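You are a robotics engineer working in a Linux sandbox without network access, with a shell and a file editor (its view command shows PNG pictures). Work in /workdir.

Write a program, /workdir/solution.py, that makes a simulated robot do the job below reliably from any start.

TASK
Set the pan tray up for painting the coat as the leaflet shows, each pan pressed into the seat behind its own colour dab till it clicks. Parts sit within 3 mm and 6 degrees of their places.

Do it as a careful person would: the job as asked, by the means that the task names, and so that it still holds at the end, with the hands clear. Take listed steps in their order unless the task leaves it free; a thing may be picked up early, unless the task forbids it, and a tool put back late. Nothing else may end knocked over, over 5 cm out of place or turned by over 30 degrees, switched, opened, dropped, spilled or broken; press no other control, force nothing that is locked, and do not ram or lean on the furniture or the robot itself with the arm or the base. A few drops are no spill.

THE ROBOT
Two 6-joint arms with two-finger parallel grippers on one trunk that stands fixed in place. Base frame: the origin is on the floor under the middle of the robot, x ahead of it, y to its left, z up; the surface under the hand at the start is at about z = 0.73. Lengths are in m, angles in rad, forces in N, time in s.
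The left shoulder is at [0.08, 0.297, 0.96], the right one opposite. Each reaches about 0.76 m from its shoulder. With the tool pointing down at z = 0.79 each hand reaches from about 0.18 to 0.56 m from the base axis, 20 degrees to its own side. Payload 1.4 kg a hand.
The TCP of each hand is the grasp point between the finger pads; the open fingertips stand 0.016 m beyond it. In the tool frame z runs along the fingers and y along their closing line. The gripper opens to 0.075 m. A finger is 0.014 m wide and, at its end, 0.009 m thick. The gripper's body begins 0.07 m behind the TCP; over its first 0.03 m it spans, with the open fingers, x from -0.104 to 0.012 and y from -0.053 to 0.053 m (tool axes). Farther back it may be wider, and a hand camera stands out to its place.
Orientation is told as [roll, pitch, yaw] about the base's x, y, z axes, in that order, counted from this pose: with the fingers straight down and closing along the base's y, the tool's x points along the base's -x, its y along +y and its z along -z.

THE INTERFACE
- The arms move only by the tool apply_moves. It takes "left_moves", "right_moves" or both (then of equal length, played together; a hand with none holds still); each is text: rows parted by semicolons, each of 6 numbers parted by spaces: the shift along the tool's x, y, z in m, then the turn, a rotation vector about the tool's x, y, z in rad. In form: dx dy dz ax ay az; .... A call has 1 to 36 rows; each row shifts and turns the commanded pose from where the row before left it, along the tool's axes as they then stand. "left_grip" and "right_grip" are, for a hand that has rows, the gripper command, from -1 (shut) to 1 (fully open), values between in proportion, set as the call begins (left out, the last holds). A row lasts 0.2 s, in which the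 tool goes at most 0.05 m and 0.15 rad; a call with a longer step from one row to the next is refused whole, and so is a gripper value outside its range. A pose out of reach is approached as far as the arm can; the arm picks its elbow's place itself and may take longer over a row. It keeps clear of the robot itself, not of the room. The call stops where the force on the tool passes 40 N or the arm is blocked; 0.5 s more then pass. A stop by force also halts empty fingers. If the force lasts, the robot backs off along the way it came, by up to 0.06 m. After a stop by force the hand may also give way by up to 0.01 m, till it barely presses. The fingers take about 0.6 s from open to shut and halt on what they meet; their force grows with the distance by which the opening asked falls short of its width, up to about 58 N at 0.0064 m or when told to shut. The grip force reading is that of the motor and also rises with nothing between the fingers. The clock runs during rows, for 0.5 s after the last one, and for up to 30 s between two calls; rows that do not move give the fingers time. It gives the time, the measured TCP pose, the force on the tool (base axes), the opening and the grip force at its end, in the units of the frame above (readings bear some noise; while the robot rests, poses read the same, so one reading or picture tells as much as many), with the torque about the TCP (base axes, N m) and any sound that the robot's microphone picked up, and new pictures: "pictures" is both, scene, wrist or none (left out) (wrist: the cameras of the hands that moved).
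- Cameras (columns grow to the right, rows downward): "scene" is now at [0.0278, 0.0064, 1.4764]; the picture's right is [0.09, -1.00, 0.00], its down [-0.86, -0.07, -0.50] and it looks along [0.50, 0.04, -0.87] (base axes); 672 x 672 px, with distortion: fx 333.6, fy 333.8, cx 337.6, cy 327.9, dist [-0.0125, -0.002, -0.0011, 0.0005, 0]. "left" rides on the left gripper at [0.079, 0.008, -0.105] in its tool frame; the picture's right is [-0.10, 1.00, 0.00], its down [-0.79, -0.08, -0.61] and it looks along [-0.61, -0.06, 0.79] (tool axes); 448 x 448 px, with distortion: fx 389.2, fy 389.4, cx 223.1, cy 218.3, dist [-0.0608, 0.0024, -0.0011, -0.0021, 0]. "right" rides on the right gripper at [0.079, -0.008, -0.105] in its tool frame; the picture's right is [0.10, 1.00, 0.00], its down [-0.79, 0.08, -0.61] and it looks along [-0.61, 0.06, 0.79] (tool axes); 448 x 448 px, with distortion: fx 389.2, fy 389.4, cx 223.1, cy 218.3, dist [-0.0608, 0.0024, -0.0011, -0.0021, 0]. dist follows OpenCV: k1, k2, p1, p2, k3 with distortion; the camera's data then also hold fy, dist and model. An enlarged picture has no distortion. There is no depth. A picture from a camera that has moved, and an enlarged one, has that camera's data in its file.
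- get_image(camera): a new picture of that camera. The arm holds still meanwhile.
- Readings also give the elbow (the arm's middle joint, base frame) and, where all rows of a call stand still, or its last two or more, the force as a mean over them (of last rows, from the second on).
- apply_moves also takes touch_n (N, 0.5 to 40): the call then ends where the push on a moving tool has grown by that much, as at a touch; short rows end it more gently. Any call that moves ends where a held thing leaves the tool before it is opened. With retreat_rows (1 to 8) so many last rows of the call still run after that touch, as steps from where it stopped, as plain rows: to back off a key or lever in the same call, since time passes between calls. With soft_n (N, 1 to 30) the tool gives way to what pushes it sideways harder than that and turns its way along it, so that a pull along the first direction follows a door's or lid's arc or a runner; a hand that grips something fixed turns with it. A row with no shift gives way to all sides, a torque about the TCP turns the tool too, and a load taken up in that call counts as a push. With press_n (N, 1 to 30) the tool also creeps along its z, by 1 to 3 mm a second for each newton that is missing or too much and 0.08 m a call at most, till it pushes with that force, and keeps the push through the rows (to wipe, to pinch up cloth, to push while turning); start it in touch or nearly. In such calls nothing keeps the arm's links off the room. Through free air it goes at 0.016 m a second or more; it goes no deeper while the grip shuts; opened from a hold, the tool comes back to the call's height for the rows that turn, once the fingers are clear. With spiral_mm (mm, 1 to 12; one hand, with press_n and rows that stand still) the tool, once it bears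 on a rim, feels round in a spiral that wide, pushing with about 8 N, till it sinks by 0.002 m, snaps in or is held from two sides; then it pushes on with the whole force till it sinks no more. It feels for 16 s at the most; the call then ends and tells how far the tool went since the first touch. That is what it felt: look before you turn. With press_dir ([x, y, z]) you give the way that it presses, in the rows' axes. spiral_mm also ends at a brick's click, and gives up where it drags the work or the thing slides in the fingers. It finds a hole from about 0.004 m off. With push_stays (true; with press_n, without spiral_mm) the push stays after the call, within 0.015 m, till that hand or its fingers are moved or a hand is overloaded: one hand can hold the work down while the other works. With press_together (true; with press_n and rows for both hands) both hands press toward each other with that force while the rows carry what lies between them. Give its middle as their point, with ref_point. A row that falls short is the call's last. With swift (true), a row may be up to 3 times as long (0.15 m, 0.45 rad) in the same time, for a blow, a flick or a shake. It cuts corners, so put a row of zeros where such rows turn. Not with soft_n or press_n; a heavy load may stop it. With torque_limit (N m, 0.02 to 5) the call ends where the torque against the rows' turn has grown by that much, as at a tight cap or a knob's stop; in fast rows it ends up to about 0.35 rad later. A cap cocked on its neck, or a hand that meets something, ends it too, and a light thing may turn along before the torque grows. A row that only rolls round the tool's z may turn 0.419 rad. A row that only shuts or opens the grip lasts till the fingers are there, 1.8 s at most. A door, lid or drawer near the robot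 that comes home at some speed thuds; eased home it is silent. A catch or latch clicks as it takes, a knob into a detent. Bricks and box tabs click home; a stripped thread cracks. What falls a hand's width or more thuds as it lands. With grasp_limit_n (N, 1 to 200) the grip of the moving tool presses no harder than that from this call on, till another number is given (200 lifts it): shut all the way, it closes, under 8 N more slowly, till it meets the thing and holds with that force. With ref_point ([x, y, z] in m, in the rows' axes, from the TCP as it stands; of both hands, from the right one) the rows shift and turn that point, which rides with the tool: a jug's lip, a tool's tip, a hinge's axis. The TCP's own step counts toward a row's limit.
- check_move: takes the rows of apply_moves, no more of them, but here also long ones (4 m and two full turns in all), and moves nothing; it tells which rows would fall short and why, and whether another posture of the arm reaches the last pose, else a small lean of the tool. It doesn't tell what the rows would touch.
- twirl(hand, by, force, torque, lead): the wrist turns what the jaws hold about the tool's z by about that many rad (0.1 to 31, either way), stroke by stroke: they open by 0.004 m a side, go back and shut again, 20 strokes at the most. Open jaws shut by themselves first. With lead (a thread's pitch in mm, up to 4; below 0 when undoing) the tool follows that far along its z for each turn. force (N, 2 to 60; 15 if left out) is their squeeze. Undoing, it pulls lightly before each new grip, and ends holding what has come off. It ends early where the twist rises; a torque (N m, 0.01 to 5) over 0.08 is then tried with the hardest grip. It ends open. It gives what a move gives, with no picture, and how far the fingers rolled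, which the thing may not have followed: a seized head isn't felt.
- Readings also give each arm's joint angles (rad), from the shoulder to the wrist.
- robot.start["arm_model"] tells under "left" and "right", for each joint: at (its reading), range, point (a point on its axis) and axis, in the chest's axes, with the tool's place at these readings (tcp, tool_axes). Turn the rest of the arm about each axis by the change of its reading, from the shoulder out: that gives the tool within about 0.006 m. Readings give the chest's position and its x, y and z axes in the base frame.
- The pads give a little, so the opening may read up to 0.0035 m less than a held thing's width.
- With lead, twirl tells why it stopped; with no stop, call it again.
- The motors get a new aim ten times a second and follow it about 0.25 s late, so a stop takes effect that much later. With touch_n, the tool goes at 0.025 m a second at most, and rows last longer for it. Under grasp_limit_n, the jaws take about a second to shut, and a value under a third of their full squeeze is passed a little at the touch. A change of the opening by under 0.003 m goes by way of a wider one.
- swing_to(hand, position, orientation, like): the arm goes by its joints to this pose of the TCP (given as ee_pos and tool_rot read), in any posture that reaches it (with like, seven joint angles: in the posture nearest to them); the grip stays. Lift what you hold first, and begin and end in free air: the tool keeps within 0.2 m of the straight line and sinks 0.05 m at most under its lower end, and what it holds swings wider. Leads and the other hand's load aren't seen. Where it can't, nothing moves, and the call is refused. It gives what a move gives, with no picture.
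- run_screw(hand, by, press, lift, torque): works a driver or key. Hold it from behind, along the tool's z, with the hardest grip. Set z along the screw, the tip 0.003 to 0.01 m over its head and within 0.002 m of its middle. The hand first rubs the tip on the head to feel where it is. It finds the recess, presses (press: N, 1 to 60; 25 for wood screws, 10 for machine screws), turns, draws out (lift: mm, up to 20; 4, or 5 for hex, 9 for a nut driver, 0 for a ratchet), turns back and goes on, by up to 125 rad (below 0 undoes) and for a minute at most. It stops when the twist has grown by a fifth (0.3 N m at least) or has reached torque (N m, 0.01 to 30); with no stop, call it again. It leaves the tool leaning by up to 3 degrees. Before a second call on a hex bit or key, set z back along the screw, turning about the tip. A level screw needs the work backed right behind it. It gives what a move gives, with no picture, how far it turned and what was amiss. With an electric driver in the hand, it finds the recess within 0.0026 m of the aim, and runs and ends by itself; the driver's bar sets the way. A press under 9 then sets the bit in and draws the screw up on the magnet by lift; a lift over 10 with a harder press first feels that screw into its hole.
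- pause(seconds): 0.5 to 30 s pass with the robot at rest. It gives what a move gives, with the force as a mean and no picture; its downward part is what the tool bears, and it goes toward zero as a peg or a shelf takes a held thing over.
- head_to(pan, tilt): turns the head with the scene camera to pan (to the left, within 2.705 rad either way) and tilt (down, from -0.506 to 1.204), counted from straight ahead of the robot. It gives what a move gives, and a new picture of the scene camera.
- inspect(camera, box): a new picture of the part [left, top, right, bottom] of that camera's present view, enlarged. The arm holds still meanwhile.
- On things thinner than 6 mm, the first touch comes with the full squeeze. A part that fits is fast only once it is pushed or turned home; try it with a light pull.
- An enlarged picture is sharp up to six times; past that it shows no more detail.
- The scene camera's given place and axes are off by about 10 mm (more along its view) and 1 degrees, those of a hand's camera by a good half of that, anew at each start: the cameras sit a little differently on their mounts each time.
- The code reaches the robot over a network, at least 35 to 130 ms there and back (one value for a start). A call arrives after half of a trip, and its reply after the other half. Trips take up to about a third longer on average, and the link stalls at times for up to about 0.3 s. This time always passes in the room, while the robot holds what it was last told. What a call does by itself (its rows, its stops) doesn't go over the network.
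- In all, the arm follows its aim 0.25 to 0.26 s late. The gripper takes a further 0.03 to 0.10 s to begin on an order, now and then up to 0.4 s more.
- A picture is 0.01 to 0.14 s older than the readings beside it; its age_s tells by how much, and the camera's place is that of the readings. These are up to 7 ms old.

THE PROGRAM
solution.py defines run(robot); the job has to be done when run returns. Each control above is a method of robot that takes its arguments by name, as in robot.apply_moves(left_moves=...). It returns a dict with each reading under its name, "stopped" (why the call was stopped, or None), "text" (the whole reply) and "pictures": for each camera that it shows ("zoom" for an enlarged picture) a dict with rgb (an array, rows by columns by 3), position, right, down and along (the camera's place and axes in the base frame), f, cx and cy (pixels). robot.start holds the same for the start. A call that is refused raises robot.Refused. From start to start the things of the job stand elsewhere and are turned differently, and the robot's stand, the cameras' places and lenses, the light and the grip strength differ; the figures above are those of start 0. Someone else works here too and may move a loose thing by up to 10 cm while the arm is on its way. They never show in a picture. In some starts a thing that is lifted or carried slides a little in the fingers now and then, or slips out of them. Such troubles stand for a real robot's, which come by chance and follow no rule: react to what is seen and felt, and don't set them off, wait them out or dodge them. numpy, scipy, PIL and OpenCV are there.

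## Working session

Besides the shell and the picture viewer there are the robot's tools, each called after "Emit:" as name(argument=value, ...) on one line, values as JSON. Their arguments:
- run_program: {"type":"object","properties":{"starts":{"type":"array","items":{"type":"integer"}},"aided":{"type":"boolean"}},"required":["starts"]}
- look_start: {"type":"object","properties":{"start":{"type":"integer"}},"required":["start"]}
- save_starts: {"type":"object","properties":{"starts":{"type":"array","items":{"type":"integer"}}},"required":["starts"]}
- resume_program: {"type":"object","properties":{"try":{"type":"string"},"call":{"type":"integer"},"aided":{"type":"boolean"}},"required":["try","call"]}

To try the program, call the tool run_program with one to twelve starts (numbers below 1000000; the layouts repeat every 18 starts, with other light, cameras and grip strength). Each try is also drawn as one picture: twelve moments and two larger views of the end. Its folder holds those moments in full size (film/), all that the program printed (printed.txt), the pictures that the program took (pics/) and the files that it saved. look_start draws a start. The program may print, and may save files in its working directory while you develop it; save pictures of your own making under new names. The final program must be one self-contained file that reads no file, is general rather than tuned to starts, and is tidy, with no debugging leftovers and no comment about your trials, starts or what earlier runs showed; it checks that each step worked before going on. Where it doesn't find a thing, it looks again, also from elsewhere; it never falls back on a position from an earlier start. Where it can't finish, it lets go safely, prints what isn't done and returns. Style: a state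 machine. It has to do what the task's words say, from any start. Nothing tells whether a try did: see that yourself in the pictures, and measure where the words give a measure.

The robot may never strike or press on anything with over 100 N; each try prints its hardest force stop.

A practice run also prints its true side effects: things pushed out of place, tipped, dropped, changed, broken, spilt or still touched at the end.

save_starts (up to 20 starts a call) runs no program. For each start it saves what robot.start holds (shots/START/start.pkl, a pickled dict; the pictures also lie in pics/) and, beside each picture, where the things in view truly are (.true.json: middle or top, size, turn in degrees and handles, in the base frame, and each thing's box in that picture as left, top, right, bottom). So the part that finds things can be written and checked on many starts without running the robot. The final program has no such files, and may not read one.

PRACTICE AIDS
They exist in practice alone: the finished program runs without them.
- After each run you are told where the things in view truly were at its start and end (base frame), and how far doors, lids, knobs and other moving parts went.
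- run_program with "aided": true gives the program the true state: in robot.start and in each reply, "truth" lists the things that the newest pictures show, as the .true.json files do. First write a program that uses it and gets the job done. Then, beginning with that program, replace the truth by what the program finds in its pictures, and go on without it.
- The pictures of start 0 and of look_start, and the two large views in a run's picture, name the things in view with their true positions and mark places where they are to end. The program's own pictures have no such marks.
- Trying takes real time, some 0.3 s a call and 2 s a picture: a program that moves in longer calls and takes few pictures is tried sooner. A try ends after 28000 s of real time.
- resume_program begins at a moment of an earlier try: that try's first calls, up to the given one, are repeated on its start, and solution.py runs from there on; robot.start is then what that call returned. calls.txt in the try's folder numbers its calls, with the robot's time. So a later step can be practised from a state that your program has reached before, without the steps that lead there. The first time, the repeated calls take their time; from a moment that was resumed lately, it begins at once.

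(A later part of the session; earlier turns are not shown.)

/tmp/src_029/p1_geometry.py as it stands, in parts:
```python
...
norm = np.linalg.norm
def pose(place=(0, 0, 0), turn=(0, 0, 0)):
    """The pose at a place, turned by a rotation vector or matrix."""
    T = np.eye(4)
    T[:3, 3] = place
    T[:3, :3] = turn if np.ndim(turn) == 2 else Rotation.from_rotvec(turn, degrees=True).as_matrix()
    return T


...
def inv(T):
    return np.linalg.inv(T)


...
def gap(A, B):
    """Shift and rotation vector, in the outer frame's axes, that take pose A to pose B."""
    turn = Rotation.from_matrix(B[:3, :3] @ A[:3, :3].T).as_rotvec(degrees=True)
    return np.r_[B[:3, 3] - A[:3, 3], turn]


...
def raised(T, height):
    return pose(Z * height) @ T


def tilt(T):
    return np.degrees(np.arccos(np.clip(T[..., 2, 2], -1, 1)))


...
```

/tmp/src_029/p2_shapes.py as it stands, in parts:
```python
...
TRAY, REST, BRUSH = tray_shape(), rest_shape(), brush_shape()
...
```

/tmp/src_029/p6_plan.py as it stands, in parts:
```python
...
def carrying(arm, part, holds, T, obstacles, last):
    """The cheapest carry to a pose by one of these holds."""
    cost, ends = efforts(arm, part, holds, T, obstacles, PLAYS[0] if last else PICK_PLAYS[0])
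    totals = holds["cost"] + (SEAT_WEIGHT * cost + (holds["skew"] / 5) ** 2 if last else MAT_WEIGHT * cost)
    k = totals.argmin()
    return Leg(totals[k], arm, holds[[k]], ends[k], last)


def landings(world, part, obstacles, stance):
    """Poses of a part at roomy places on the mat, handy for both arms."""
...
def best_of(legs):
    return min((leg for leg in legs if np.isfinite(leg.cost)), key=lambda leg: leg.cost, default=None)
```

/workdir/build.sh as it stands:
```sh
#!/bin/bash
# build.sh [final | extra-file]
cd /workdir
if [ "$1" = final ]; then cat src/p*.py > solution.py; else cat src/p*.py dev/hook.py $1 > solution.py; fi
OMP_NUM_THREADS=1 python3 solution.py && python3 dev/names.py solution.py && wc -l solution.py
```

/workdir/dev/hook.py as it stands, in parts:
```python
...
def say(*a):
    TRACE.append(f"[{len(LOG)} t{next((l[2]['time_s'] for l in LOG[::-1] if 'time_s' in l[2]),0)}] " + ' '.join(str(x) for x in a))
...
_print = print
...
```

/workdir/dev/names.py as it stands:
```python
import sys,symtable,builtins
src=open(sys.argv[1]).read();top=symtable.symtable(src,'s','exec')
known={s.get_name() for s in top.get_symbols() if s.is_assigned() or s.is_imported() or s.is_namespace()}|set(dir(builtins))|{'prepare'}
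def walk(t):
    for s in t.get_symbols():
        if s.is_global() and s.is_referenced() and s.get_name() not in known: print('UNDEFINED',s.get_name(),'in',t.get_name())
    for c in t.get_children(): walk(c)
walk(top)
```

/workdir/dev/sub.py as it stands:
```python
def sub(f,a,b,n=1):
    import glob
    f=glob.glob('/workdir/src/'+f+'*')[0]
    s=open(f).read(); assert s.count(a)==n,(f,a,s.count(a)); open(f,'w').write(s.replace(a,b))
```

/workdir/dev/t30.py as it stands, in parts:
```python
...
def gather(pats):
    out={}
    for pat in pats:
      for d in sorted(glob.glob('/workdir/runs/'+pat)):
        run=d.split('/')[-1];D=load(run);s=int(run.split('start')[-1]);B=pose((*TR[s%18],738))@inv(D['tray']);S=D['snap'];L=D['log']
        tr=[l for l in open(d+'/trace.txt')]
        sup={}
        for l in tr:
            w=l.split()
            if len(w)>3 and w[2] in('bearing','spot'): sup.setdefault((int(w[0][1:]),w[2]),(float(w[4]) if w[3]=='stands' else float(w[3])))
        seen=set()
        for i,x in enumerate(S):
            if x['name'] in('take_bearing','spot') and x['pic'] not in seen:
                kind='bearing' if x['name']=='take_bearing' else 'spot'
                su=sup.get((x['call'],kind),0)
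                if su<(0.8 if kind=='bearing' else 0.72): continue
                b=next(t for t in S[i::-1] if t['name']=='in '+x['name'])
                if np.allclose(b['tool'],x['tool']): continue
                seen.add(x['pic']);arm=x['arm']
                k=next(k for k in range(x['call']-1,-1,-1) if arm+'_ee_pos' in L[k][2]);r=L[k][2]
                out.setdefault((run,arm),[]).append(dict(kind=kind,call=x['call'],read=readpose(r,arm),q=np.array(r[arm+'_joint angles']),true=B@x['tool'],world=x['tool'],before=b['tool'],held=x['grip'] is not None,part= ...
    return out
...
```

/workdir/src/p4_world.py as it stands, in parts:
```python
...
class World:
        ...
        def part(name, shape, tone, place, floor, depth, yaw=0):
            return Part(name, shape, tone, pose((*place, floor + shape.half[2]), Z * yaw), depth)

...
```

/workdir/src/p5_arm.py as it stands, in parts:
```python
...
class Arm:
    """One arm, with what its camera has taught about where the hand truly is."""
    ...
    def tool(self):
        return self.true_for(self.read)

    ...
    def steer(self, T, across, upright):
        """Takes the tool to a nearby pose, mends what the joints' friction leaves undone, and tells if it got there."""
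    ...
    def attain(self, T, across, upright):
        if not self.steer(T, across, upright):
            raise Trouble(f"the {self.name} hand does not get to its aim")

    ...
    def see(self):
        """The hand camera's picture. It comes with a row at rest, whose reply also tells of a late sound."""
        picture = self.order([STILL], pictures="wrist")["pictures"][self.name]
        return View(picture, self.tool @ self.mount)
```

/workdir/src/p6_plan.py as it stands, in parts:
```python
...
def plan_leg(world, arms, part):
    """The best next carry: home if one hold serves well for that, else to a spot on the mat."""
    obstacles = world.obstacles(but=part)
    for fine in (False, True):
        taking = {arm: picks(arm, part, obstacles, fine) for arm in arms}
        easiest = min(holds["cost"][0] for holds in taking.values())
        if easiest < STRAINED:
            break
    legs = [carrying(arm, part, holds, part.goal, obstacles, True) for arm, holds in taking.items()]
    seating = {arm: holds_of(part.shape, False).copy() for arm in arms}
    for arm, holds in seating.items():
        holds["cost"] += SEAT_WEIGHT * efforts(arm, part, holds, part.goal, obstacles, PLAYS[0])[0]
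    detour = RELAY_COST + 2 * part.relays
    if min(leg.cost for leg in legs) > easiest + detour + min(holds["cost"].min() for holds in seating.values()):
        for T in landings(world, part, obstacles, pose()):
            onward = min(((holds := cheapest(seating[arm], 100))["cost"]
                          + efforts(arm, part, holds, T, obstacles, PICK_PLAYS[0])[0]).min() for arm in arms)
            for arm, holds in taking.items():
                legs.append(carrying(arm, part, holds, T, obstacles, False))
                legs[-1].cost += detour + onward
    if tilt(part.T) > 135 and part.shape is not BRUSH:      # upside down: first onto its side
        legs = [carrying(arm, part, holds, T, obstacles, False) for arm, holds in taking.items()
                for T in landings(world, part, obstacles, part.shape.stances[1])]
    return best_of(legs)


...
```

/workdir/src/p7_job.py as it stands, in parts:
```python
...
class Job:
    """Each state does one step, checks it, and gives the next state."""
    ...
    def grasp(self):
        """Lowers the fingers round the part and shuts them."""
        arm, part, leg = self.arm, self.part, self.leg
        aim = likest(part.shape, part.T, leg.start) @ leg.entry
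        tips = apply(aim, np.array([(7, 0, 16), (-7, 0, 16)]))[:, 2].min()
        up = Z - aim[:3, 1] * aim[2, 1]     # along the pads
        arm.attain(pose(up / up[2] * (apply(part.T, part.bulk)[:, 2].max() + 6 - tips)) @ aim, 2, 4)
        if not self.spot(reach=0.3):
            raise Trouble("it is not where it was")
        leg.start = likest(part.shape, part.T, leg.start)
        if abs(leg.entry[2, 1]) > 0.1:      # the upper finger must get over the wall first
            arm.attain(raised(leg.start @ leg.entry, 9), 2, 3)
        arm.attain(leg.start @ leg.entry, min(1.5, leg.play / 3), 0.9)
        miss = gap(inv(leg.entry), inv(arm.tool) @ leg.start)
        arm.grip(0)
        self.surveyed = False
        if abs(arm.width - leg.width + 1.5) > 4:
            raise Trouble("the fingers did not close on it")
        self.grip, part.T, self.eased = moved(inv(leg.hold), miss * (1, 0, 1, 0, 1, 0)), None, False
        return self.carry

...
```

View /tmp/a.jpg

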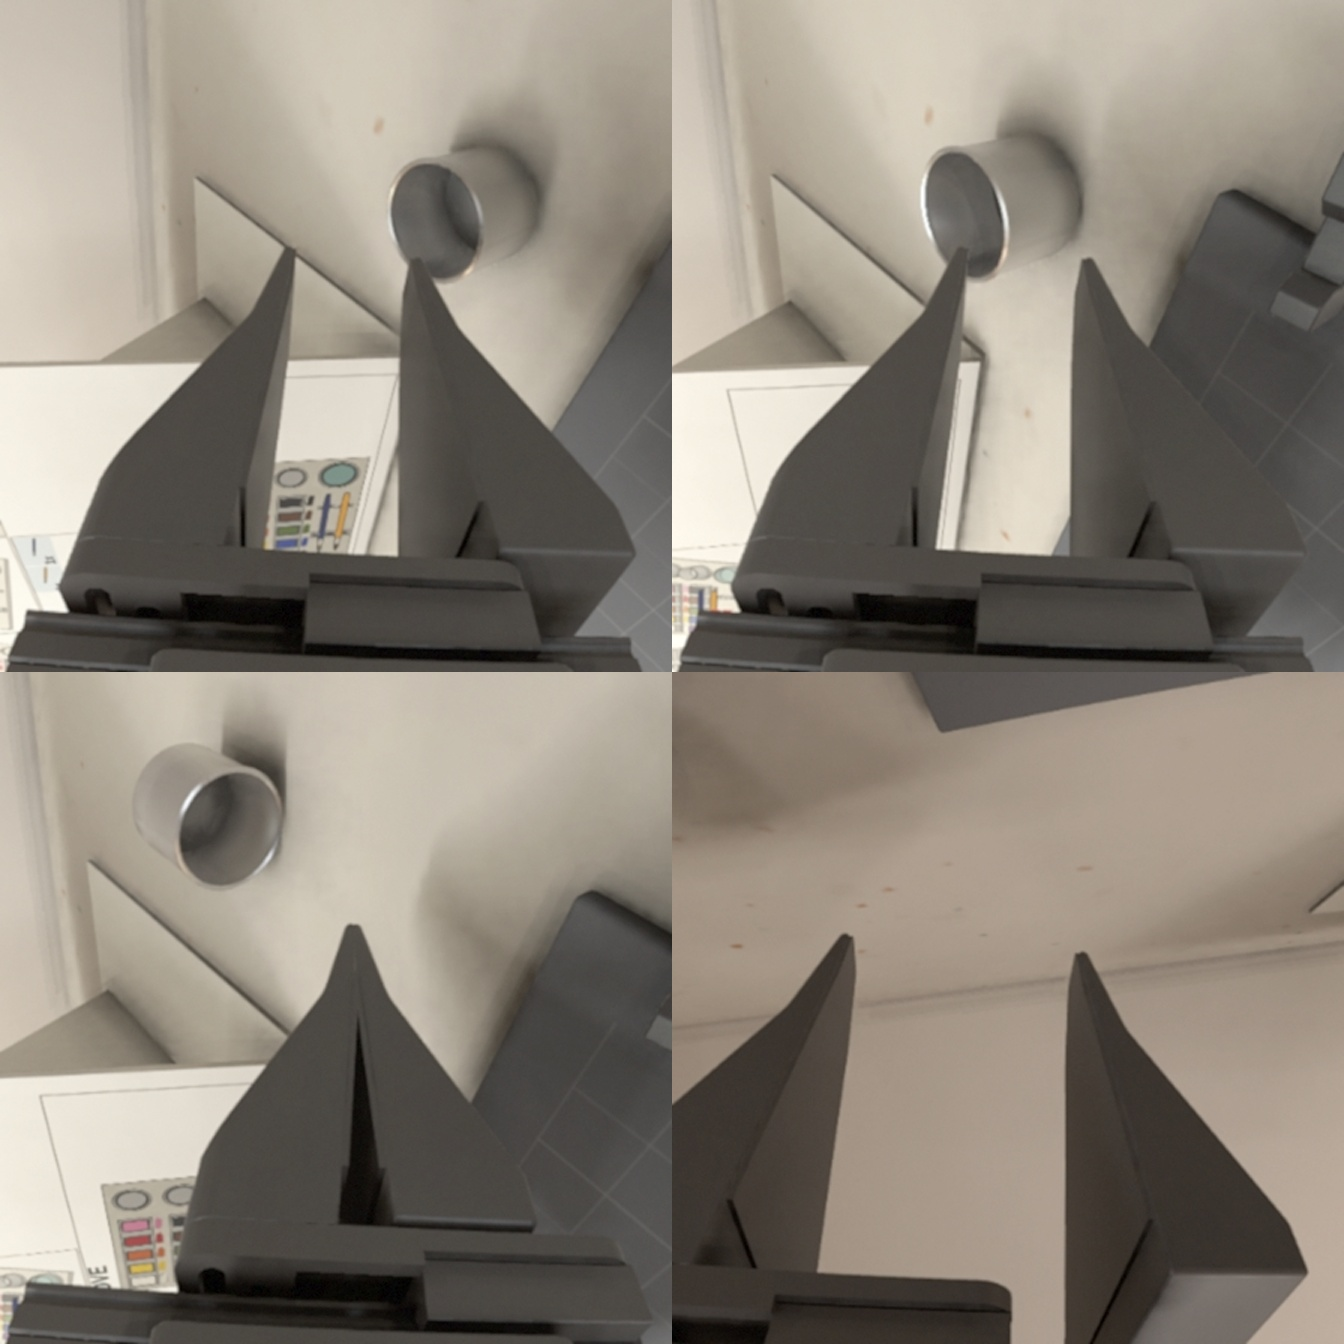

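```bash
cd /workdir; grep -A5 -h -H "== .* w4/" runs/0[2-3]*/trace.txt | grep -E "==|feel|PRINT" | cut -c1-200 | sed 's/runs\///; s/\/trace.txt//' | awk '/==/{print; n=0; next} n<1{print "      ", $0; n++}'; cat dev/t5.py
```

```text
022_start1:[11 t64.0] == back dipper at [ 752. -290.  745.] tilt 0: right c29.2 w4/24 lean 38,15 slack 11,42 via [414. -71. 753.]
       022_start1-[22 t80.2]   feel 0.76 w 3.4 grip-plan [ 0.2  0.4  5.4 -0.2  4.4 -0. ]
022_start10:[11 t64.8] == back dipper at [ 662. -278.  750.] tilt 16: right c18.2 w4/24 lean 19,0 slack 24,52 via [341. -77. 753.]
       022_start10-[21 t80.7]   feel 0.69 w 2.8 grip-plan [ 0.5 -0.9  1.3 -0.   0.3  0. ]
022_start17:[11 t65.1] == mixing dish at [ 668. -310.  739.] tilt 0: right c17.0 w4/20 lean 25,0 slack 24,53 via [303. -74. 747.]
022_start17:[16 t78.9] == mixing dish at [ 668. -310.  739.] tilt 1: right c16.8 w4/20 lean 24,0 slack 22,53 via [303. -74. 747.]
       022_start17-[25 t98.2]   feel 0.67 w 3.0 grip-plan [ 0.   0.5  2.1  0.2 -0.2  0. ]
022_start5:[11 t64.3] == back dipper at [ 775. -261.  745.] tilt 0: right c37.9 w4/26 lean 45,0 slack 12,41 via [429. -62. 753.]
022_start5:[16 t78.9] == back dipper at [ 775. -261.  745.] tilt 1: right c38.0 w4/26 lean 44,0 slack 11,41 via [429. -62. 753.]
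       022_start5-[27 t100.2]   feel 0.22 w 0.1 grip-plan [-0.7  0.4  1.  -0.2 -0.1 -0. ]
023_start19:[11 t66.4] == back dipper at [ 755. -302.  745.] tilt 0: right c29.4 w4/26 lean 40,0 slack 15,44 via [419. -81. 753.]
       023_start19-[24 t86.0]   feel 0.81 w 3.1 grip-plan [-0.5  0.9  6.2 -0.1 -2.6 -0. ]
023_start23:[11 t66.1] == back dipper at [ 760. -244.  745.] tilt 0: right c39.8 w4/26 lean 45,0 slack 20,37 via [393.  -6. 753.]
       023_start23-[24 t85.5]   feel 0.70 w 3.2 grip-plan [ 0.7 -0.2  8.4  0.2  4.8 -0. ]
023_start41:[11 t67.5] == back dipper at [ 768. -238.  745.] tilt 0: right c40.0 w4/26 lean 45,0 slack 18,37 via [400.  -3. 753.]
       023_start41-[22 t85.6]   feel 0.86 w 3.3 grip-plan [ 0.3 -0.4  7.1  0.2  1.2 -0. ]
023_start5:[11 t65.7] == back dipper at [ 780. -263.  745.] tilt 0: right c39.4 w4/26 lean 45,0 slack 10,41 via [429. -62. 753.]
       023_start5-[23 t84.1]   feel 0.80 w 3.2 grip-plan [-0.3 -0.3  4.8  0.2 -0.5  0. ]
023_start59:[11 t66.0] == back dipper at [ 763. -254.  745.] tilt 0: right c39.2 w4/26 lean 45,0 slack 16,41 via [401. -56. 753.]
       023_start59-[28 t90.7]   feel 0.72 w 3.4 grip-plan [-0.7 -0.8  1.7  0.4 -0.1  0. ]
028_start109:[589 t907.1] == back dipper at [ 750. -301.  745.] tilt 2: right c30.7 w4/26 lean 40,15 slack 16,36 via [402.  24. 753.]
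       028_start109-[603 t929.6]   feel 0.75 w 3.1 grip-plan [ 0.3  0.4  7.7 -0.2  6.9 -0. ]
028_start113:[386 t571.1] == front dipper at [ 776. -208.  745.] tilt 1: right c31.2 w4/26 lean 46,15 slack 9,35 via [412.   6. 753.]
       028_start113-[406 t601.1]   feel 0.81 w 3.5 grip-plan [ 1.7  0.8  5.6 -0.1  7.9 -0. ]
028_start115:[320 t729.9] == front dipper at [622.  44. 745.] tilt 0: left c13.7 w4/20 lean 21,15 slack 14,47 via [390. 205. 753.]
028_start115:[322 t741.9] == front dipper at [622.  44. 745.] tilt 0: left c14.1 w4/24 lean 25,0 slack 22,50 via [390. 205. 753.]
029_start127:[580 t857.4] == back dipper at [ 751. -312.  745.] tilt 1: right c30.7 w4/26 lean 41,15 slack 18,36 via [399.   8. 753.]
       029_start127-[597 t883.1]   feel 0.83 w 3.2 grip-plan [ 0.1  0.8  3.9 -0.   3.5 -0. ]
029_start131:[344 t486.1] == back dipper at [ 760. -220.  745.] tilt 1: right c41.0 w4/26 lean 47,15 slack 16,36 via [391.  -5. 753.]
       029_start131-[358 t506.2]   feel 0.64 w 3.2 grip-plan [ 0.3  0.4  5.3 -0.   1.9 -0. ]
036_start145:[622 t1024.2] == back dipper at [ 742. -319.  745.] tilt 2: right c30.1 w4/26 lean 41,15 slack 17,36 via [388.  -2. 753.]
       036_start145-[634 t1046.8]   feel 0.72 w 3.2 grip-plan [ 0.9  0.9  5.2 -0.   8.6 -0. ]
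039_start149:[331 t510.5] == back dipper at [ 753. -237.  745.] tilt 1: right c43.3 w4/28 lean 49,0 slack 31,42 via [382.  -6. 753.]
       039_start149-[342 t529.5]   feel
from t1 import *
class FR: pass
def true_world(s):
    log,tr=survey(s);TR=pose(np.r_[np.array(tr['pan tray'][0]['centre'][:2])*1000,738])
    _,leaf,Ts=pickle.load(open(f'/tmp/world{s}.pkl','rb'))
    w=World(TR,leaf,[WHITE]*10)
    for i,p in enumerate(w.parts):
        t=tr[truename(i,p)][1 if i==11 else 0];p.T=truthpose(t)
        if 3<t['tilt']<60:
            tips=pose(p.T[:3,3])@TIPS@pose(turn=p.T[:3,:3]);tips=tips[abs(tilt(tips)-t['tilt'])<2.1];p.T=tips[w.rise(p,tips).argmin()]
    r=FR();r.start=log[0][2]
    return w,[Arm('left',r.start,None),Arm('right',r.start,None)]
def desc(leg):
    a,b=leg.start@leg.entry,leg.end@leg.hold
    return f"{leg.arm.name[0]} c{leg.cost:.1f} w{leg.width:.0f}/{leg.opening:.0f} lean {180-tilt(a):.0f} slack {slack(posture(leg.arm.side,a)):.0f},{slack(posture(leg.arm.side,b)):.0f}"+('' if leg.last else f' via {leg.end[:2,3].round(0)}')
if __name__=='__main__':
  for s in map(int,sys.argv[1:]):
    w,arms=true_world(s);print('L',s,w.tray[:2,3]);t0=time.time();out=[]
    for i,p in enumerate(w.parts):
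        o=f'{i}:';t1=time.time()
        for k in range(3):
            leg=plan_leg(w,arms,p)
            if leg is None: o+=f' NONE {p.T[:3,3]}';break
            o+=' ['+desc(leg)+']';p.T=leg.end;p.relays+=1
            if leg.last: break
        p.T=p.goal
        if 'via' in o or 'NONE' in o or leg.cost>11 or len(sys.argv)==2: print('  ',o,f't{time.time()-t1:.0f}',flush=True)
    print('  t',round(time.time()-t0,1))
```

```bash
cd /workdir/dev; for f in x[0-9]*.py; do echo "## $f"; head -22 $f; done | head -150
```

```text
## x1.py
def prepare(job):
    f=Job.choose
    def g(j):
        for i,p in enumerate(j.world.parts):
            if i not in (0,1,3,5,11,12,13,14): p.tries=99
        return f(j)
    Job.choose=g
## x10.py
def prepare(job):
    def ch(j):
        if not all(a.fixes for a in j.arms): return j.calibrate
        w=j.world
        for k,yaw,turn,ds in ((0,-90,spin(Y,22),(34,40,46,52,58,64,70,77,84,92,100)),(1,0,spin(X,-42),(10,15,20,25,30,35,40,45,50,56))):
            arm=j.arm=j.arms[k]; j.park(but=arm)
            for d in ds:
                aim=w.tray@pose((FIXED_REST[0],FIXED_REST[1]+4+d,PLATE),Z*yaw)@pose(turn=DOWN)@turn@pose((0,0,-16))
                if d==ds[0]:
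                    print('wrist',(aim@pose(WRIST))[:3,3]-aim[:3,3], arm.leeway(aim))
                    j.travel(raised(aim,70),4)
                else: arm.follow([raised(aim,44)],10)
                j.take_bearing(arm.see())
                arm.steer(raised(aim,40),1.5,3)
                ok=j.take_bearing(arm.see())
                arm.sink(aim,13,12)
                arm.relax(7)
                ok=ok,j.take_bearing(arm.see())
                e=apply(inv(arm.tool)@w.tray,np.array([(FIXED_REST[0],FIXED_REST[1]+s*3.9,PLATE+23.4) for s in (1,-1)]))
                tip=apply(inv(w.tray)@arm.tool,np.array([(0,0,16)]))[:,2].min()-PLATE
                print(d,'edges',e[0].round(1),e[1].round(1),'tip over plate %.1f'%tip,'w %.1f'%arm.width,all(ok))
                arm.lift(44-tip)
## x2.py
def prepare(job):
    f=Job.choose
    extra={}
    def g(j):
        for i,p in enumerate(j.world.parts):
            if i not in (0,1,2): p.tries=99
        if j.part and j.part.home and extra.setdefault(j.part.name,0)<2:
            extra[j.part.name]+=1; say('extra poke'); return j.secure
        return f(j)
    Job.choose=g
    r=Job.release
    def h(j):
        i=j.world.parts.index(j.part)
        if j.part.fast and i in (1,):
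            for k in range(25):
                if not j.part.fast: break
                j.arm.nudge(np.array([0,0,2.5,0,0,0.]))
                say('  pull',k,j.arm.lead[:3].round(1),j.arm.reply[j.arm.name+'_contact_force'],j.arm.read[2,3].round(1))
            if not j.part.fast:
                j.arm.follow([raised(j.leg.end@inv(j.grip),2)],10)
        return r(j)
    Job.release=h
## x3.py
def prepare(job):
    f=Job.choose
    done=[]
    def g(j):
        if not done and all(a.fixes for a in j.arms):
            done.append(1)
            for i,p in enumerate(j.world.parts):
                if i>5: p.tries=99
                else:
                    p.home=p.clicked=True;p.T=p.goal
            for p in j.world.parts[:6]:
                p.post=(j.arms[0],raised(plan_push(j.world,j.arms[0],p),22))
            j.catches=0
        return f(j)
    Job.choose=g
## x4.py
def prepare(job):
    f=Job.finish
    def g(j):
        before=j.catches
        for p in j.world.parts[:10] if j.world else []:
            if p.clicked and p.post:
                try:
                    j.part=p;j.arm=j.arms[[a.name for a in j.arms].index(p.post[0].name)];j.park(but=j.arm)
                    c=j.catches;p.crooked=0;say('audit',p.name);j.secure()
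                    if j.catches!=c: print('AUDIT',p.name,j.catches-c)
                except Trouble as t: print('audit trouble',p.name,t)
        return f(j)
    Job.finish=g
## x5.py
def prepare(job):
    f=Job.choose
    def g(j):
        for i,p in enumerate(j.world.parts):
            if i not in (10,11): p.tries=99
        if j.world.parts[10].relays or j.world.parts[10].tries>5: j.world.parts[10].tries=j.world.parts[11].tries=99
        return f(j)
    Job.choose=g
    lw=Arm.leeway
    Arm.leeway=lambda a,t: lw(a,t)+6
## x6.py
def prepare(job):
    # only the parts far out; tipping holds are forced for their first pick
    f=Job.choose; far=[]
    def g(j):
        if not far:
            far.extend(p for p in j.world.parts[10:14] if p.T is not None and p.T[0,3]>700)
            for p in j.world.parts:
                if p not in far: p.tries=99
        for p in far:
            if p.tries>5: p.tries=99
        return f(j)
    Job.choose=g
    ho=holds_of; pk=picks
    def picks2(arm,part,obstacles,fine):
        global holds_of
        if part.relays==0 and part.T[0,3]>700 and part.shape in WALLS:
            holds_of=lambda s,f: np.array(tipping_holds(s),HOLD)[np.array(tipping_holds(s),HOLD)['cost']>8]
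        try: return pk(arm,part,obstacles,fine)
        finally: holds_of=ho
    globals()['picks']=picks2
    fin=Job.finish
    def fin2(j):
## x7.py
def prepare(job):
    f=Job.choose
    def g(j):
        for i,p in enumerate(j.world.parts):
            if i not in (11,): p.tries=99
        return f(j)
    Job.choose=g
    def measure(j,label):
        arm,part,world=j.arm,j.part,j.world
        view=arm.see(); view.hide(j.things(but=[]))
        T,s,_=locate(view,TRAY,world.tray,np.array(ARM_ERROR))
        true=world.tray@inv(T)@arm.tool
        say('   ',label,'lead',arm.lead[:3].round(1),'read',-part.off_goal(arm.tool@j.grip)[:5].round(2),'seen',-part.off_goal(true@j.grip)[:5].round(2),f'{s:.2f}','F',arm.reply[arm.name+'_contact_force'],'q',arm.reply[arm.name+'_joint angles'])
    pr=Job.press; done=[]
    def p(j):
        if done: return pr(j)
        done.append(1); arm=j.arm
        for k in range(5): arm.nudge(np.zeros(6)); measure(j,'null')
        for ax,n in ((1,6),(0,6)):
            for sg,m in ((1,n),(-1,2*n),(1,n)):
                for k in range(m):
                    by=np.zeros(6); by[ax]=sg*0.8; arm.nudge(by); measure(j,f'{"xyz"[ax]}{sg:+d}')
## x8.py
def prepare(job):
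    # a few parts, each first offered beside its seat
    f=Job.choose
    def g(j):
        for i,p in enumerate(j.world.parts):
            if i not in (3,4,10,11,12,13): p.tries=99
        return f(j)
    Job.choose=g
```

```bash
cd /workdir/dev; python3 - <<'EOF'
from sub import sub
sub('p7','''        if abs(leg.entry[2, 1]) > 0.1:      # the upper finger must get over the wall first
            arm.attain(raised(leg.start @ leg.entry, 9), 2, 3)
        arm.attain(leg.start @ leg.entry, min(1.5, leg.play / 3), 0.9)
        miss = gap(inv(leg.entry), inv(arm.tool) @ leg.start)
        arm.grip(0)
''','''        aim, tipping = leg.start @ leg.entry, abs(leg.entry[2, 1]) > 0.1
        if tipping:                         # the upper finger must get over the wall first
            arm.attain(raised(aim, 9), 2, 3)
        arm.attain(aim, min(1.5, leg.play / 3), 0.9)
        miss = gap(inv(leg.entry), inv(arm.tool) @ leg.start)
        for share in (0.25, 0.5, 0.75) if tipping else ():     # it lays the wall gently against the lower one
            shut = share * (leg.opening - leg.width)
            arm.grip(leg.opening - shut)
            arm.steer(aim @ pose(-Y * np.sign(aim[2, 1]) * 0.4 * shut), 1.5, 1.5)
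        arm.grip(0)
''')
sub('p6','''    if tilt(part.T) > 135 and part.shape is not BRUSH:      # upside down: first onto its side
        legs = [carrying(arm, part, holds, T, obstacles, False) for arm, holds in taking.items()
                for T in landings(world, part, obstacles, part.shape.stances[1])]
    return best_of(legs)
''','''    if tilt(part.T) > 135 and part.shape is not BRUSH:      # upside down: first onto its side
        legs = [carrying(arm, part, holds, T, obstacles, False) for arm, holds in taking.items()
                for T in landings(world, part, obstacles, part.shape.stances[1])]
    return best_of(legs) 
''')
sub('p6','return best_of(legs) \n','return best_of(legs)\n')
EOF
cat > x11.py <<'EOF'
def prepare(job):
    # only the far dipper, up to its first set-down
    f=Job.choose; far=[]
    def g(j):
        if not far:
            far.append(max(j.world.parts[10:12],key=lambda p:p.T[0,3] if p.T is not None else 0))
            for p in j.world.parts:
                if p not in far: p.tries=99
        if far[0].relays or far[0].tries>4: far[0].tries=99
        return f(j)
    Job.choose=g
    gr=Arm.grip
    def grip(a,o):
        gr(a,o)
        if job.grip is None and job.leg and job.leg.width<10 and o>0 and job.part.T is not job.leg.end:
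            v=a.see(); say('  closing',round(o,1),'w',round(a.width,1),'tool',a.tool[:3,3].round(1))
    Arm.grip=grip
    fe=Job.feel; n=[]
    def feel(j,*a):
        fe(j,*a)
        if not n: n.append(1); _print('FEEL',round(j.arm.width,1),gap(inv(j.leg.hold),j.grip).round(1),'tip',round(norm(gap(j.leg.hold,j.leg.entry)[3:])))
    Job.feel=feel
    fin=Job.finish
    def fin2(j):
        for p in j.world.parts: p.home=True
        return fin(j)
    Job.finish=fin2
EOF
cd ..; ./build.sh dev/x11.py
```

```text
2020 solution.py
```

Emit:
run_program(starts=[149,5,131,113,145], aided=true)

```text
start 149: the program ran to its end; ended at 145 s after 68 calls; force stops 0; side effects: none; picture: runs/040_start149/film.png
truly, at the start (base frame, m): steel dipper middle [0.363, -0.085, 0.751], turned -172.0 degrees; mixing dish middle [0.586, -0.115, 0.747], turned -40.0 degrees; blue sable brush middle [0.426, -0.172, 0.751], turned -180.0 degrees; yellow sable brush middle [0.486, -0.172, 0.751], turned -180.0 degrees; olive green pan middle [0.42, 0.385, 0.745], turned -90.0 degrees; ultramarine blue pan middle [0.419, 0.336, 0.745], turned 31.0 degrees; lemon yellow pan middle [0.42, 0.269, 0.745], turned -90.0 degrees; crimson red pan middle [0.495, 0.385, 0.745], turned -90.0 degrees; chestnut orange pan middle [0.495, 0.327, 0.745], turned -90.0 degrees; rose pink pan middle [0.495, 0.269, 0.745], turned -90.0 degrees; white pan middle [0.57, 0.385, 0.745], turned -90.0 degrees; black pan middle [0.585, 0.322, 0.745], turned 147.0 degrees; violet pan middle [0.57, 0.269, 0.745], turned -90.0 degrees; umber brown pan middle [0.657, 0.397, 0.745], turned -26.0 degrees; pan tray work mat middle [0.54, 0.08, 0.742], turned -90.0 degrees; pan tray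 middle [0.55, 0.08, 0.755], turned -90.0 degrees
truly, at the end (base frame, m): steel dipper middle [0.363, -0.085, 0.751], turned -172.0 degrees; steel dipper middle [0.397, 0.001, 0.753], turned 9.0 degrees; mixing dish middle [0.586, -0.115, 0.747], turned -40.0 degrees; black brush rest middle [0.681, -0.29, 0.746], turned -173.0 degrees; blue sable brush middle [0.426, -0.172, 0.751], turned -180.0 degrees; yellow sable brush middle [0.486, -0.172, 0.751], turned -180.0 degrees; olive green pan middle [0.42, 0.385, 0.745], turned -90.0 degrees; ultramarine blue pan middle [0.419, 0.336, 0.745], turned 31.0 degrees; lemon yellow pan middle [0.42, 0.269, 0.745], turned -90.0 degrees; crimson red pan middle [0.495, 0.385, 0.745], turned -90.0 degrees; chestnut orange pan middle [0.495, 0.327, 0.745], turned -90.0 degrees; rose pink pan middle [0.495, 0.269, 0.745], turned -90.0 degrees; white pan middle [0.57, 0.385, 0.745], turned -90.0 degrees; black pan middle [0.585, 0.322, 0.745], turned 147.0 degrees; violet pan middle [0.57, 0.269, 0.745], turned -90.0 degrees; umber brown pan middle [0.657, 0.397, 0.745], turned -26.0 degrees
FEEL 3.5 [ 1.1  0.7  0.2 -0.1  2.5 -0. ] tip 45
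real 307 cpu 74 calls 68 catches 0 pops 0

start 5: the program ran to its end; ended at 140 s after 48 calls; force stops 0; side effects: none; picture: runs/040_start5/film.png
truly, at the start (base frame, m): steel dipper middle [0.363, -0.085, 0.751], turned -172.0 degrees; mixing dish middle [0.586, -0.115, 0.747], turned -40.0 degrees; blue sable brush middle [0.426, -0.172, 0.751], turned -180.0 degrees; yellow sable brush middle [0.486, -0.172, 0.751], turned -180.0 degrees; olive green pan middle [0.42, 0.385, 0.745], turned -90.0 degrees; ultramarine blue pan middle [0.419, 0.336, 0.745], turned 31.0 degrees; lemon yellow pan middle [0.42, 0.269, 0.745], turned -90.0 degrees; crimson red pan middle [0.495, 0.385, 0.745], turned -90.0 degrees; chestnut orange pan middle [0.495, 0.327, 0.745], turned -90.0 degrees; rose pink pan middle [0.495, 0.269, 0.745], turned -90.0 degrees; white pan middle [0.57, 0.385, 0.745], turned -90.0 degrees; black pan middle [0.585, 0.322, 0.745], turned 147.0 degrees; violet pan middle [0.57, 0.269, 0.745], turned -90.0 degrees; umber brown pan middle [0.657, 0.397, 0.745], turned -26.0 degrees; pan tray work mat middle [0.54, 0.08, 0.742], turned -90.0 degrees; pan tray middle [0.55, 0.08, 0.755], turned -90.0 degrees
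truly, at the end (base frame, m): steel dipper middle [0.363, -0.085, 0.751], turned -172.0 degrees; steel dipper middle [0.832, -0.222, 0.745], turned -16.0 degrees; mixing dish middle [0.586, -0.115, 0.747], turned -40.0 degrees; black brush rest middle [0.681, -0.29, 0.746], turned -173.0 degrees; blue sable brush middle [0.426, -0.172, 0.751], turned -180.0 degrees; yellow sable brush middle [0.486, -0.172, 0.751], turned -180.0 degrees; olive green pan middle [0.42, 0.385, 0.745], turned -90.0 degrees; ultramarine blue pan middle [0.419, 0.336, 0.745], turned 31.0 degrees; lemon yellow pan middle [0.42, 0.269, 0.745], turned -90.0 degrees; crimson red pan middle [0.495, 0.385, 0.745], turned -90.0 degrees; chestnut orange pan middle [0.495, 0.327, 0.745], turned -90.0 degrees; rose pink pan middle [0.495, 0.269, 0.745], turned -90.0 degrees; white pan middle [0.57, 0.385, 0.745], turned -90.0 degrees; black pan middle [0.585, 0.322, 0.745], turned 147.0 degrees; violet pan middle [0.57, 0.269, 0.745], turned -90.0 degrees; umber brown pan middle [0.657, 0.397, 0.745], turned -26.0 degrees
[40] back dipper: it has slipped from the fingers
[44] back dipper: no hand can get hold of it
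[46] back dipper: no hand can get hold of it
real 314 cpu 96 calls 48 catches 0 pops 0

start 131: the program ran to its end; ended at 137 s after 60 calls; force stops 0; side effects: none; picture: runs/040_start131/film.png
truly, at the start (base frame, m): steel dipper middle [0.363, -0.085, 0.751], turned -172.0 degrees; mixing dish middle [0.586, -0.115, 0.747], turned -40.0 degrees; blue sable brush middle [0.426, -0.172, 0.751], turned -180.0 degrees; yellow sable brush middle [0.486, -0.172, 0.751], turned -180.0 degrees; olive green pan middle [0.42, 0.385, 0.745], turned -90.0 degrees; ultramarine blue pan middle [0.419, 0.336, 0.745], turned 31.0 degrees; lemon yellow pan middle [0.42, 0.269, 0.745], turned -90.0 degrees; crimson red pan middle [0.495, 0.385, 0.745], turned -90.0 degrees; chestnut orange pan middle [0.495, 0.327, 0.745], turned -90.0 degrees; rose pink pan middle [0.495, 0.269, 0.745], turned -90.0 degrees; white pan middle [0.57, 0.385, 0.745], turned -90.0 degrees; black pan middle [0.585, 0.322, 0.745], turned 147.0 degrees; violet pan middle [0.57, 0.269, 0.745], turned -90.0 degrees; umber brown pan middle [0.657, 0.397, 0.745], turned -26.0 degrees; pan tray work mat middle [0.54, 0.08, 0.742], turned -90.0 degrees; pan tray middle [0.55, 0.08, 0.755], turned -90.0 degrees
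truly, at the end (base frame, m): steel dipper middle [0.363, -0.085, 0.751], turned -172.0 degrees; steel dipper middle [0.4, -0.019, 0.753], turned 16.0 degrees; mixing dish middle [0.586, -0.115, 0.747], turned -40.0 degrees; black brush rest middle [0.681, -0.29, 0.746], turned -173.0 degrees; blue sable brush middle [0.426, -0.172, 0.751], turned -180.0 degrees; yellow sable brush middle [0.486, -0.172, 0.751], turned -180.0 degrees; olive green pan middle [0.42, 0.385, 0.745], turned -90.0 degrees; ultramarine blue pan middle [0.419, 0.336, 0.745], turned 31.0 degrees; lemon yellow pan middle [0.42, 0.269, 0.745], turned -90.0 degrees; crimson red pan middle [0.495, 0.385, 0.745], turned -90.0 degrees; chestnut orange pan middle [0.495, 0.327, 0.745], turned -90.0 degrees; rose pink pan middle [0.495, 0.269, 0.745], turned -90.0 degrees; white pan middle [0.57, 0.385, 0.745], turned -90.0 degrees; black pan middle [0.585, 0.322, 0.745], turned 147.0 degrees; violet pan middle [0.57, 0.269, 0.745], turned -90.0 degrees; umber brown pan middle [0.657, 0.397, 0.745], turned -26.0 degrees
FEEL 3.1 [1.1 0.6 2.6 0.  7.8 0. ] tip 45
real 303 cpu 75 calls 60 catches 0 pops 0

start 113: the program ran to its end; ended at 149 s after 50 calls; force stops 0; side effects: none; picture: runs/040_start113/film.png
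truly, at the start (base frame, m): steel dipper middle [0.363, -0.085, 0.751], turned -172.0 degrees; mixing dish middle [0.586, -0.115, 0.747], turned -40.0 degrees; blue sable brush middle [0.426, -0.172, 0.751], turned 180.0 degrees; yellow sable brush middle [0.486, -0.172, 0.751], turned 180.0 degrees; olive green pan middle [0.42, 0.385, 0.745], turned -90.0 degrees; ultramarine blue pan middle [0.419, 0.336, 0.745], turned 31.0 degrees; lemon yellow pan middle [0.42, 0.269, 0.745], turned -90.0 degrees; crimson red pan middle [0.495, 0.385, 0.745], turned -90.0 degrees; chestnut orange pan middle [0.495, 0.327, 0.745], turned -90.0 degrees; rose pink pan middle [0.495, 0.269, 0.745], turned -90.0 degrees; white pan middle [0.57, 0.385, 0.745], turned -90.0 degrees; black pan middle [0.585, 0.322, 0.745], turned 147.0 degrees; violet pan middle [0.57, 0.269, 0.745], turned -90.0 degrees; umber brown pan middle [0.657, 0.397, 0.745], turned -26.0 degrees; pan tray middle [0.55, 0.08, 0.755], turned -90.0 degrees; pan tray work mat middle [0.54, 0.08, 0.742], turned -90.0 degrees
truly, at the end (base frame, m): steel dipper middle [0.363, -0.085, 0.751], turned -172.0 degrees; steel dipper middle [0.81, -0.215, 0.745], turned -1.0 degrees; mixing dish middle [0.586, -0.115, 0.747], turned -40.0 degrees; black brush rest middle [0.681, -0.29, 0.746], turned -173.0 degrees; blue sable brush middle [0.426, -0.172, 0.751], turned 180.0 degrees; yellow sable brush middle [0.486, -0.172, 0.751], turned 180.0 degrees; olive green pan middle [0.42, 0.385, 0.745], turned -90.0 degrees; ultramarine blue pan middle [0.419, 0.336, 0.745], turned 31.0 degrees; lemon yellow pan middle [0.42, 0.269, 0.745], turned -90.0 degrees; crimson red pan middle [0.495, 0.385, 0.745], turned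 -90.0 degrees; chestnut orange pan middle [0.495, 0.327, 0.745], turned -90.0 degrees; rose pink pan middle [0.495, 0.269, 0.745], turned -90.0 degrees; white pan middle [0.57, 0.385, 0.745], turned -90.0 degrees; black pan middle [0.585, 0.322, 0.745], turned 147.0 degrees; violet pan middle [0.57, 0.269, 0.745], turned -90.0 degrees; umber brown pan middle [0.657, 0.397, 0.745], turned -26.0 degrees
[42] back dipper: it has slipped from the fingers
[46] back dipper: no hand can get hold of it
[48] back dipper: no hand can get hold of it
real 300 cpu 98 calls 50 catches 0 pops 0

start 145: the program ran to its end; ended at 138 s after 61 calls; force stops 0; side effects: none; picture: runs/040_start145/film.png
truly, at the start (base frame, m): steel dipper middle [0.53, -0.309, 0.753], turned -16.0 degrees; mixing dish middle [0.356, -0.064, 0.744], turned -125.0 degrees; black brush rest middle [0.685, -0.03, 0.75], turned 156.0 degrees; blue sable brush middle [0.426, -0.222, 0.751], turned 180.0 degrees; yellow sable brush middle [0.486, -0.222, 0.751], turned 180.0 degrees; olive green pan middle [0.44, 0.335, 0.745], turned -94.0 degrees; ultramarine blue pan middle [0.42, 0.277, 0.745], turned -90.0 degrees; lemon yellow pan middle [0.42, 0.219, 0.745], turned -90.0 degrees; crimson red pan middle [0.495, 0.335, 0.745], turned -90.0 degrees; chestnut orange pan middle [0.495, 0.277, 0.745], turned -90.0 degrees; rose pink pan middle [0.495, 0.219, 0.745], turned -90.0 degrees; white pan middle [0.59, 0.335, 0.745], turned 177.0 degrees; black pan middle [0.57, 0.277, 0.745], turned -90.0 degrees; violet pan middle [0.57, 0.219, 0.745], turned -90.0 degrees; umber brown pan middle [0.642, 0.352, 0.745], turned 84.0 degrees; pan tray work mat middle [0.54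, 0.03, 0.742], turned -90.0 degrees
truly, at the end (base frame, m): steel dipper middle [0.53, -0.309, 0.753], turned -16.0 degrees; steel dipper middle [0.402, 0.008, 0.753], turned -141.0 degrees; mixing dish middle [0.356, -0.064, 0.744], turned -125.0 degrees; black brush rest middle [0.685, -0.03, 0.75], turned 156.0 degrees; blue sable brush middle [0.426, -0.222, 0.751], turned 180.0 degrees; yellow sable brush middle [0.486, -0.222, 0.751], turned 180.0 degrees; olive green pan middle [0.44, 0.335, 0.745], turned -94.0 degrees; ultramarine blue pan middle [0.42, 0.277, 0.745], turned -90.0 degrees; lemon yellow pan middle [0.42, 0.219, 0.745], turned -90.0 degrees; crimson red pan middle [0.495, 0.335, 0.745], turned -90.0 degrees; chestnut orange pan middle [0.495, 0.277, 0.745], turned -90.0 degrees; rose pink pan middle [0.495, 0.219, 0.745], turned -90.0 degrees; white pan middle [0.59, 0.335, 0.745], turned 177.0 degrees; black pan middle [0.57, 0.277, 0.745], turned -90.0 degrees; violet pan middle [0.57, 0.219, 0.745], turned -90.0 degrees; umber brown pan middle [0.642, 0.352, 0.745], turned 83.0 degrees
FEEL 3.2 [-0.2  1.3  0.3 -0.7 -1.1 -0. ] tip 40
real 282 cpu 67 calls 61 catches 0 pops 0
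```

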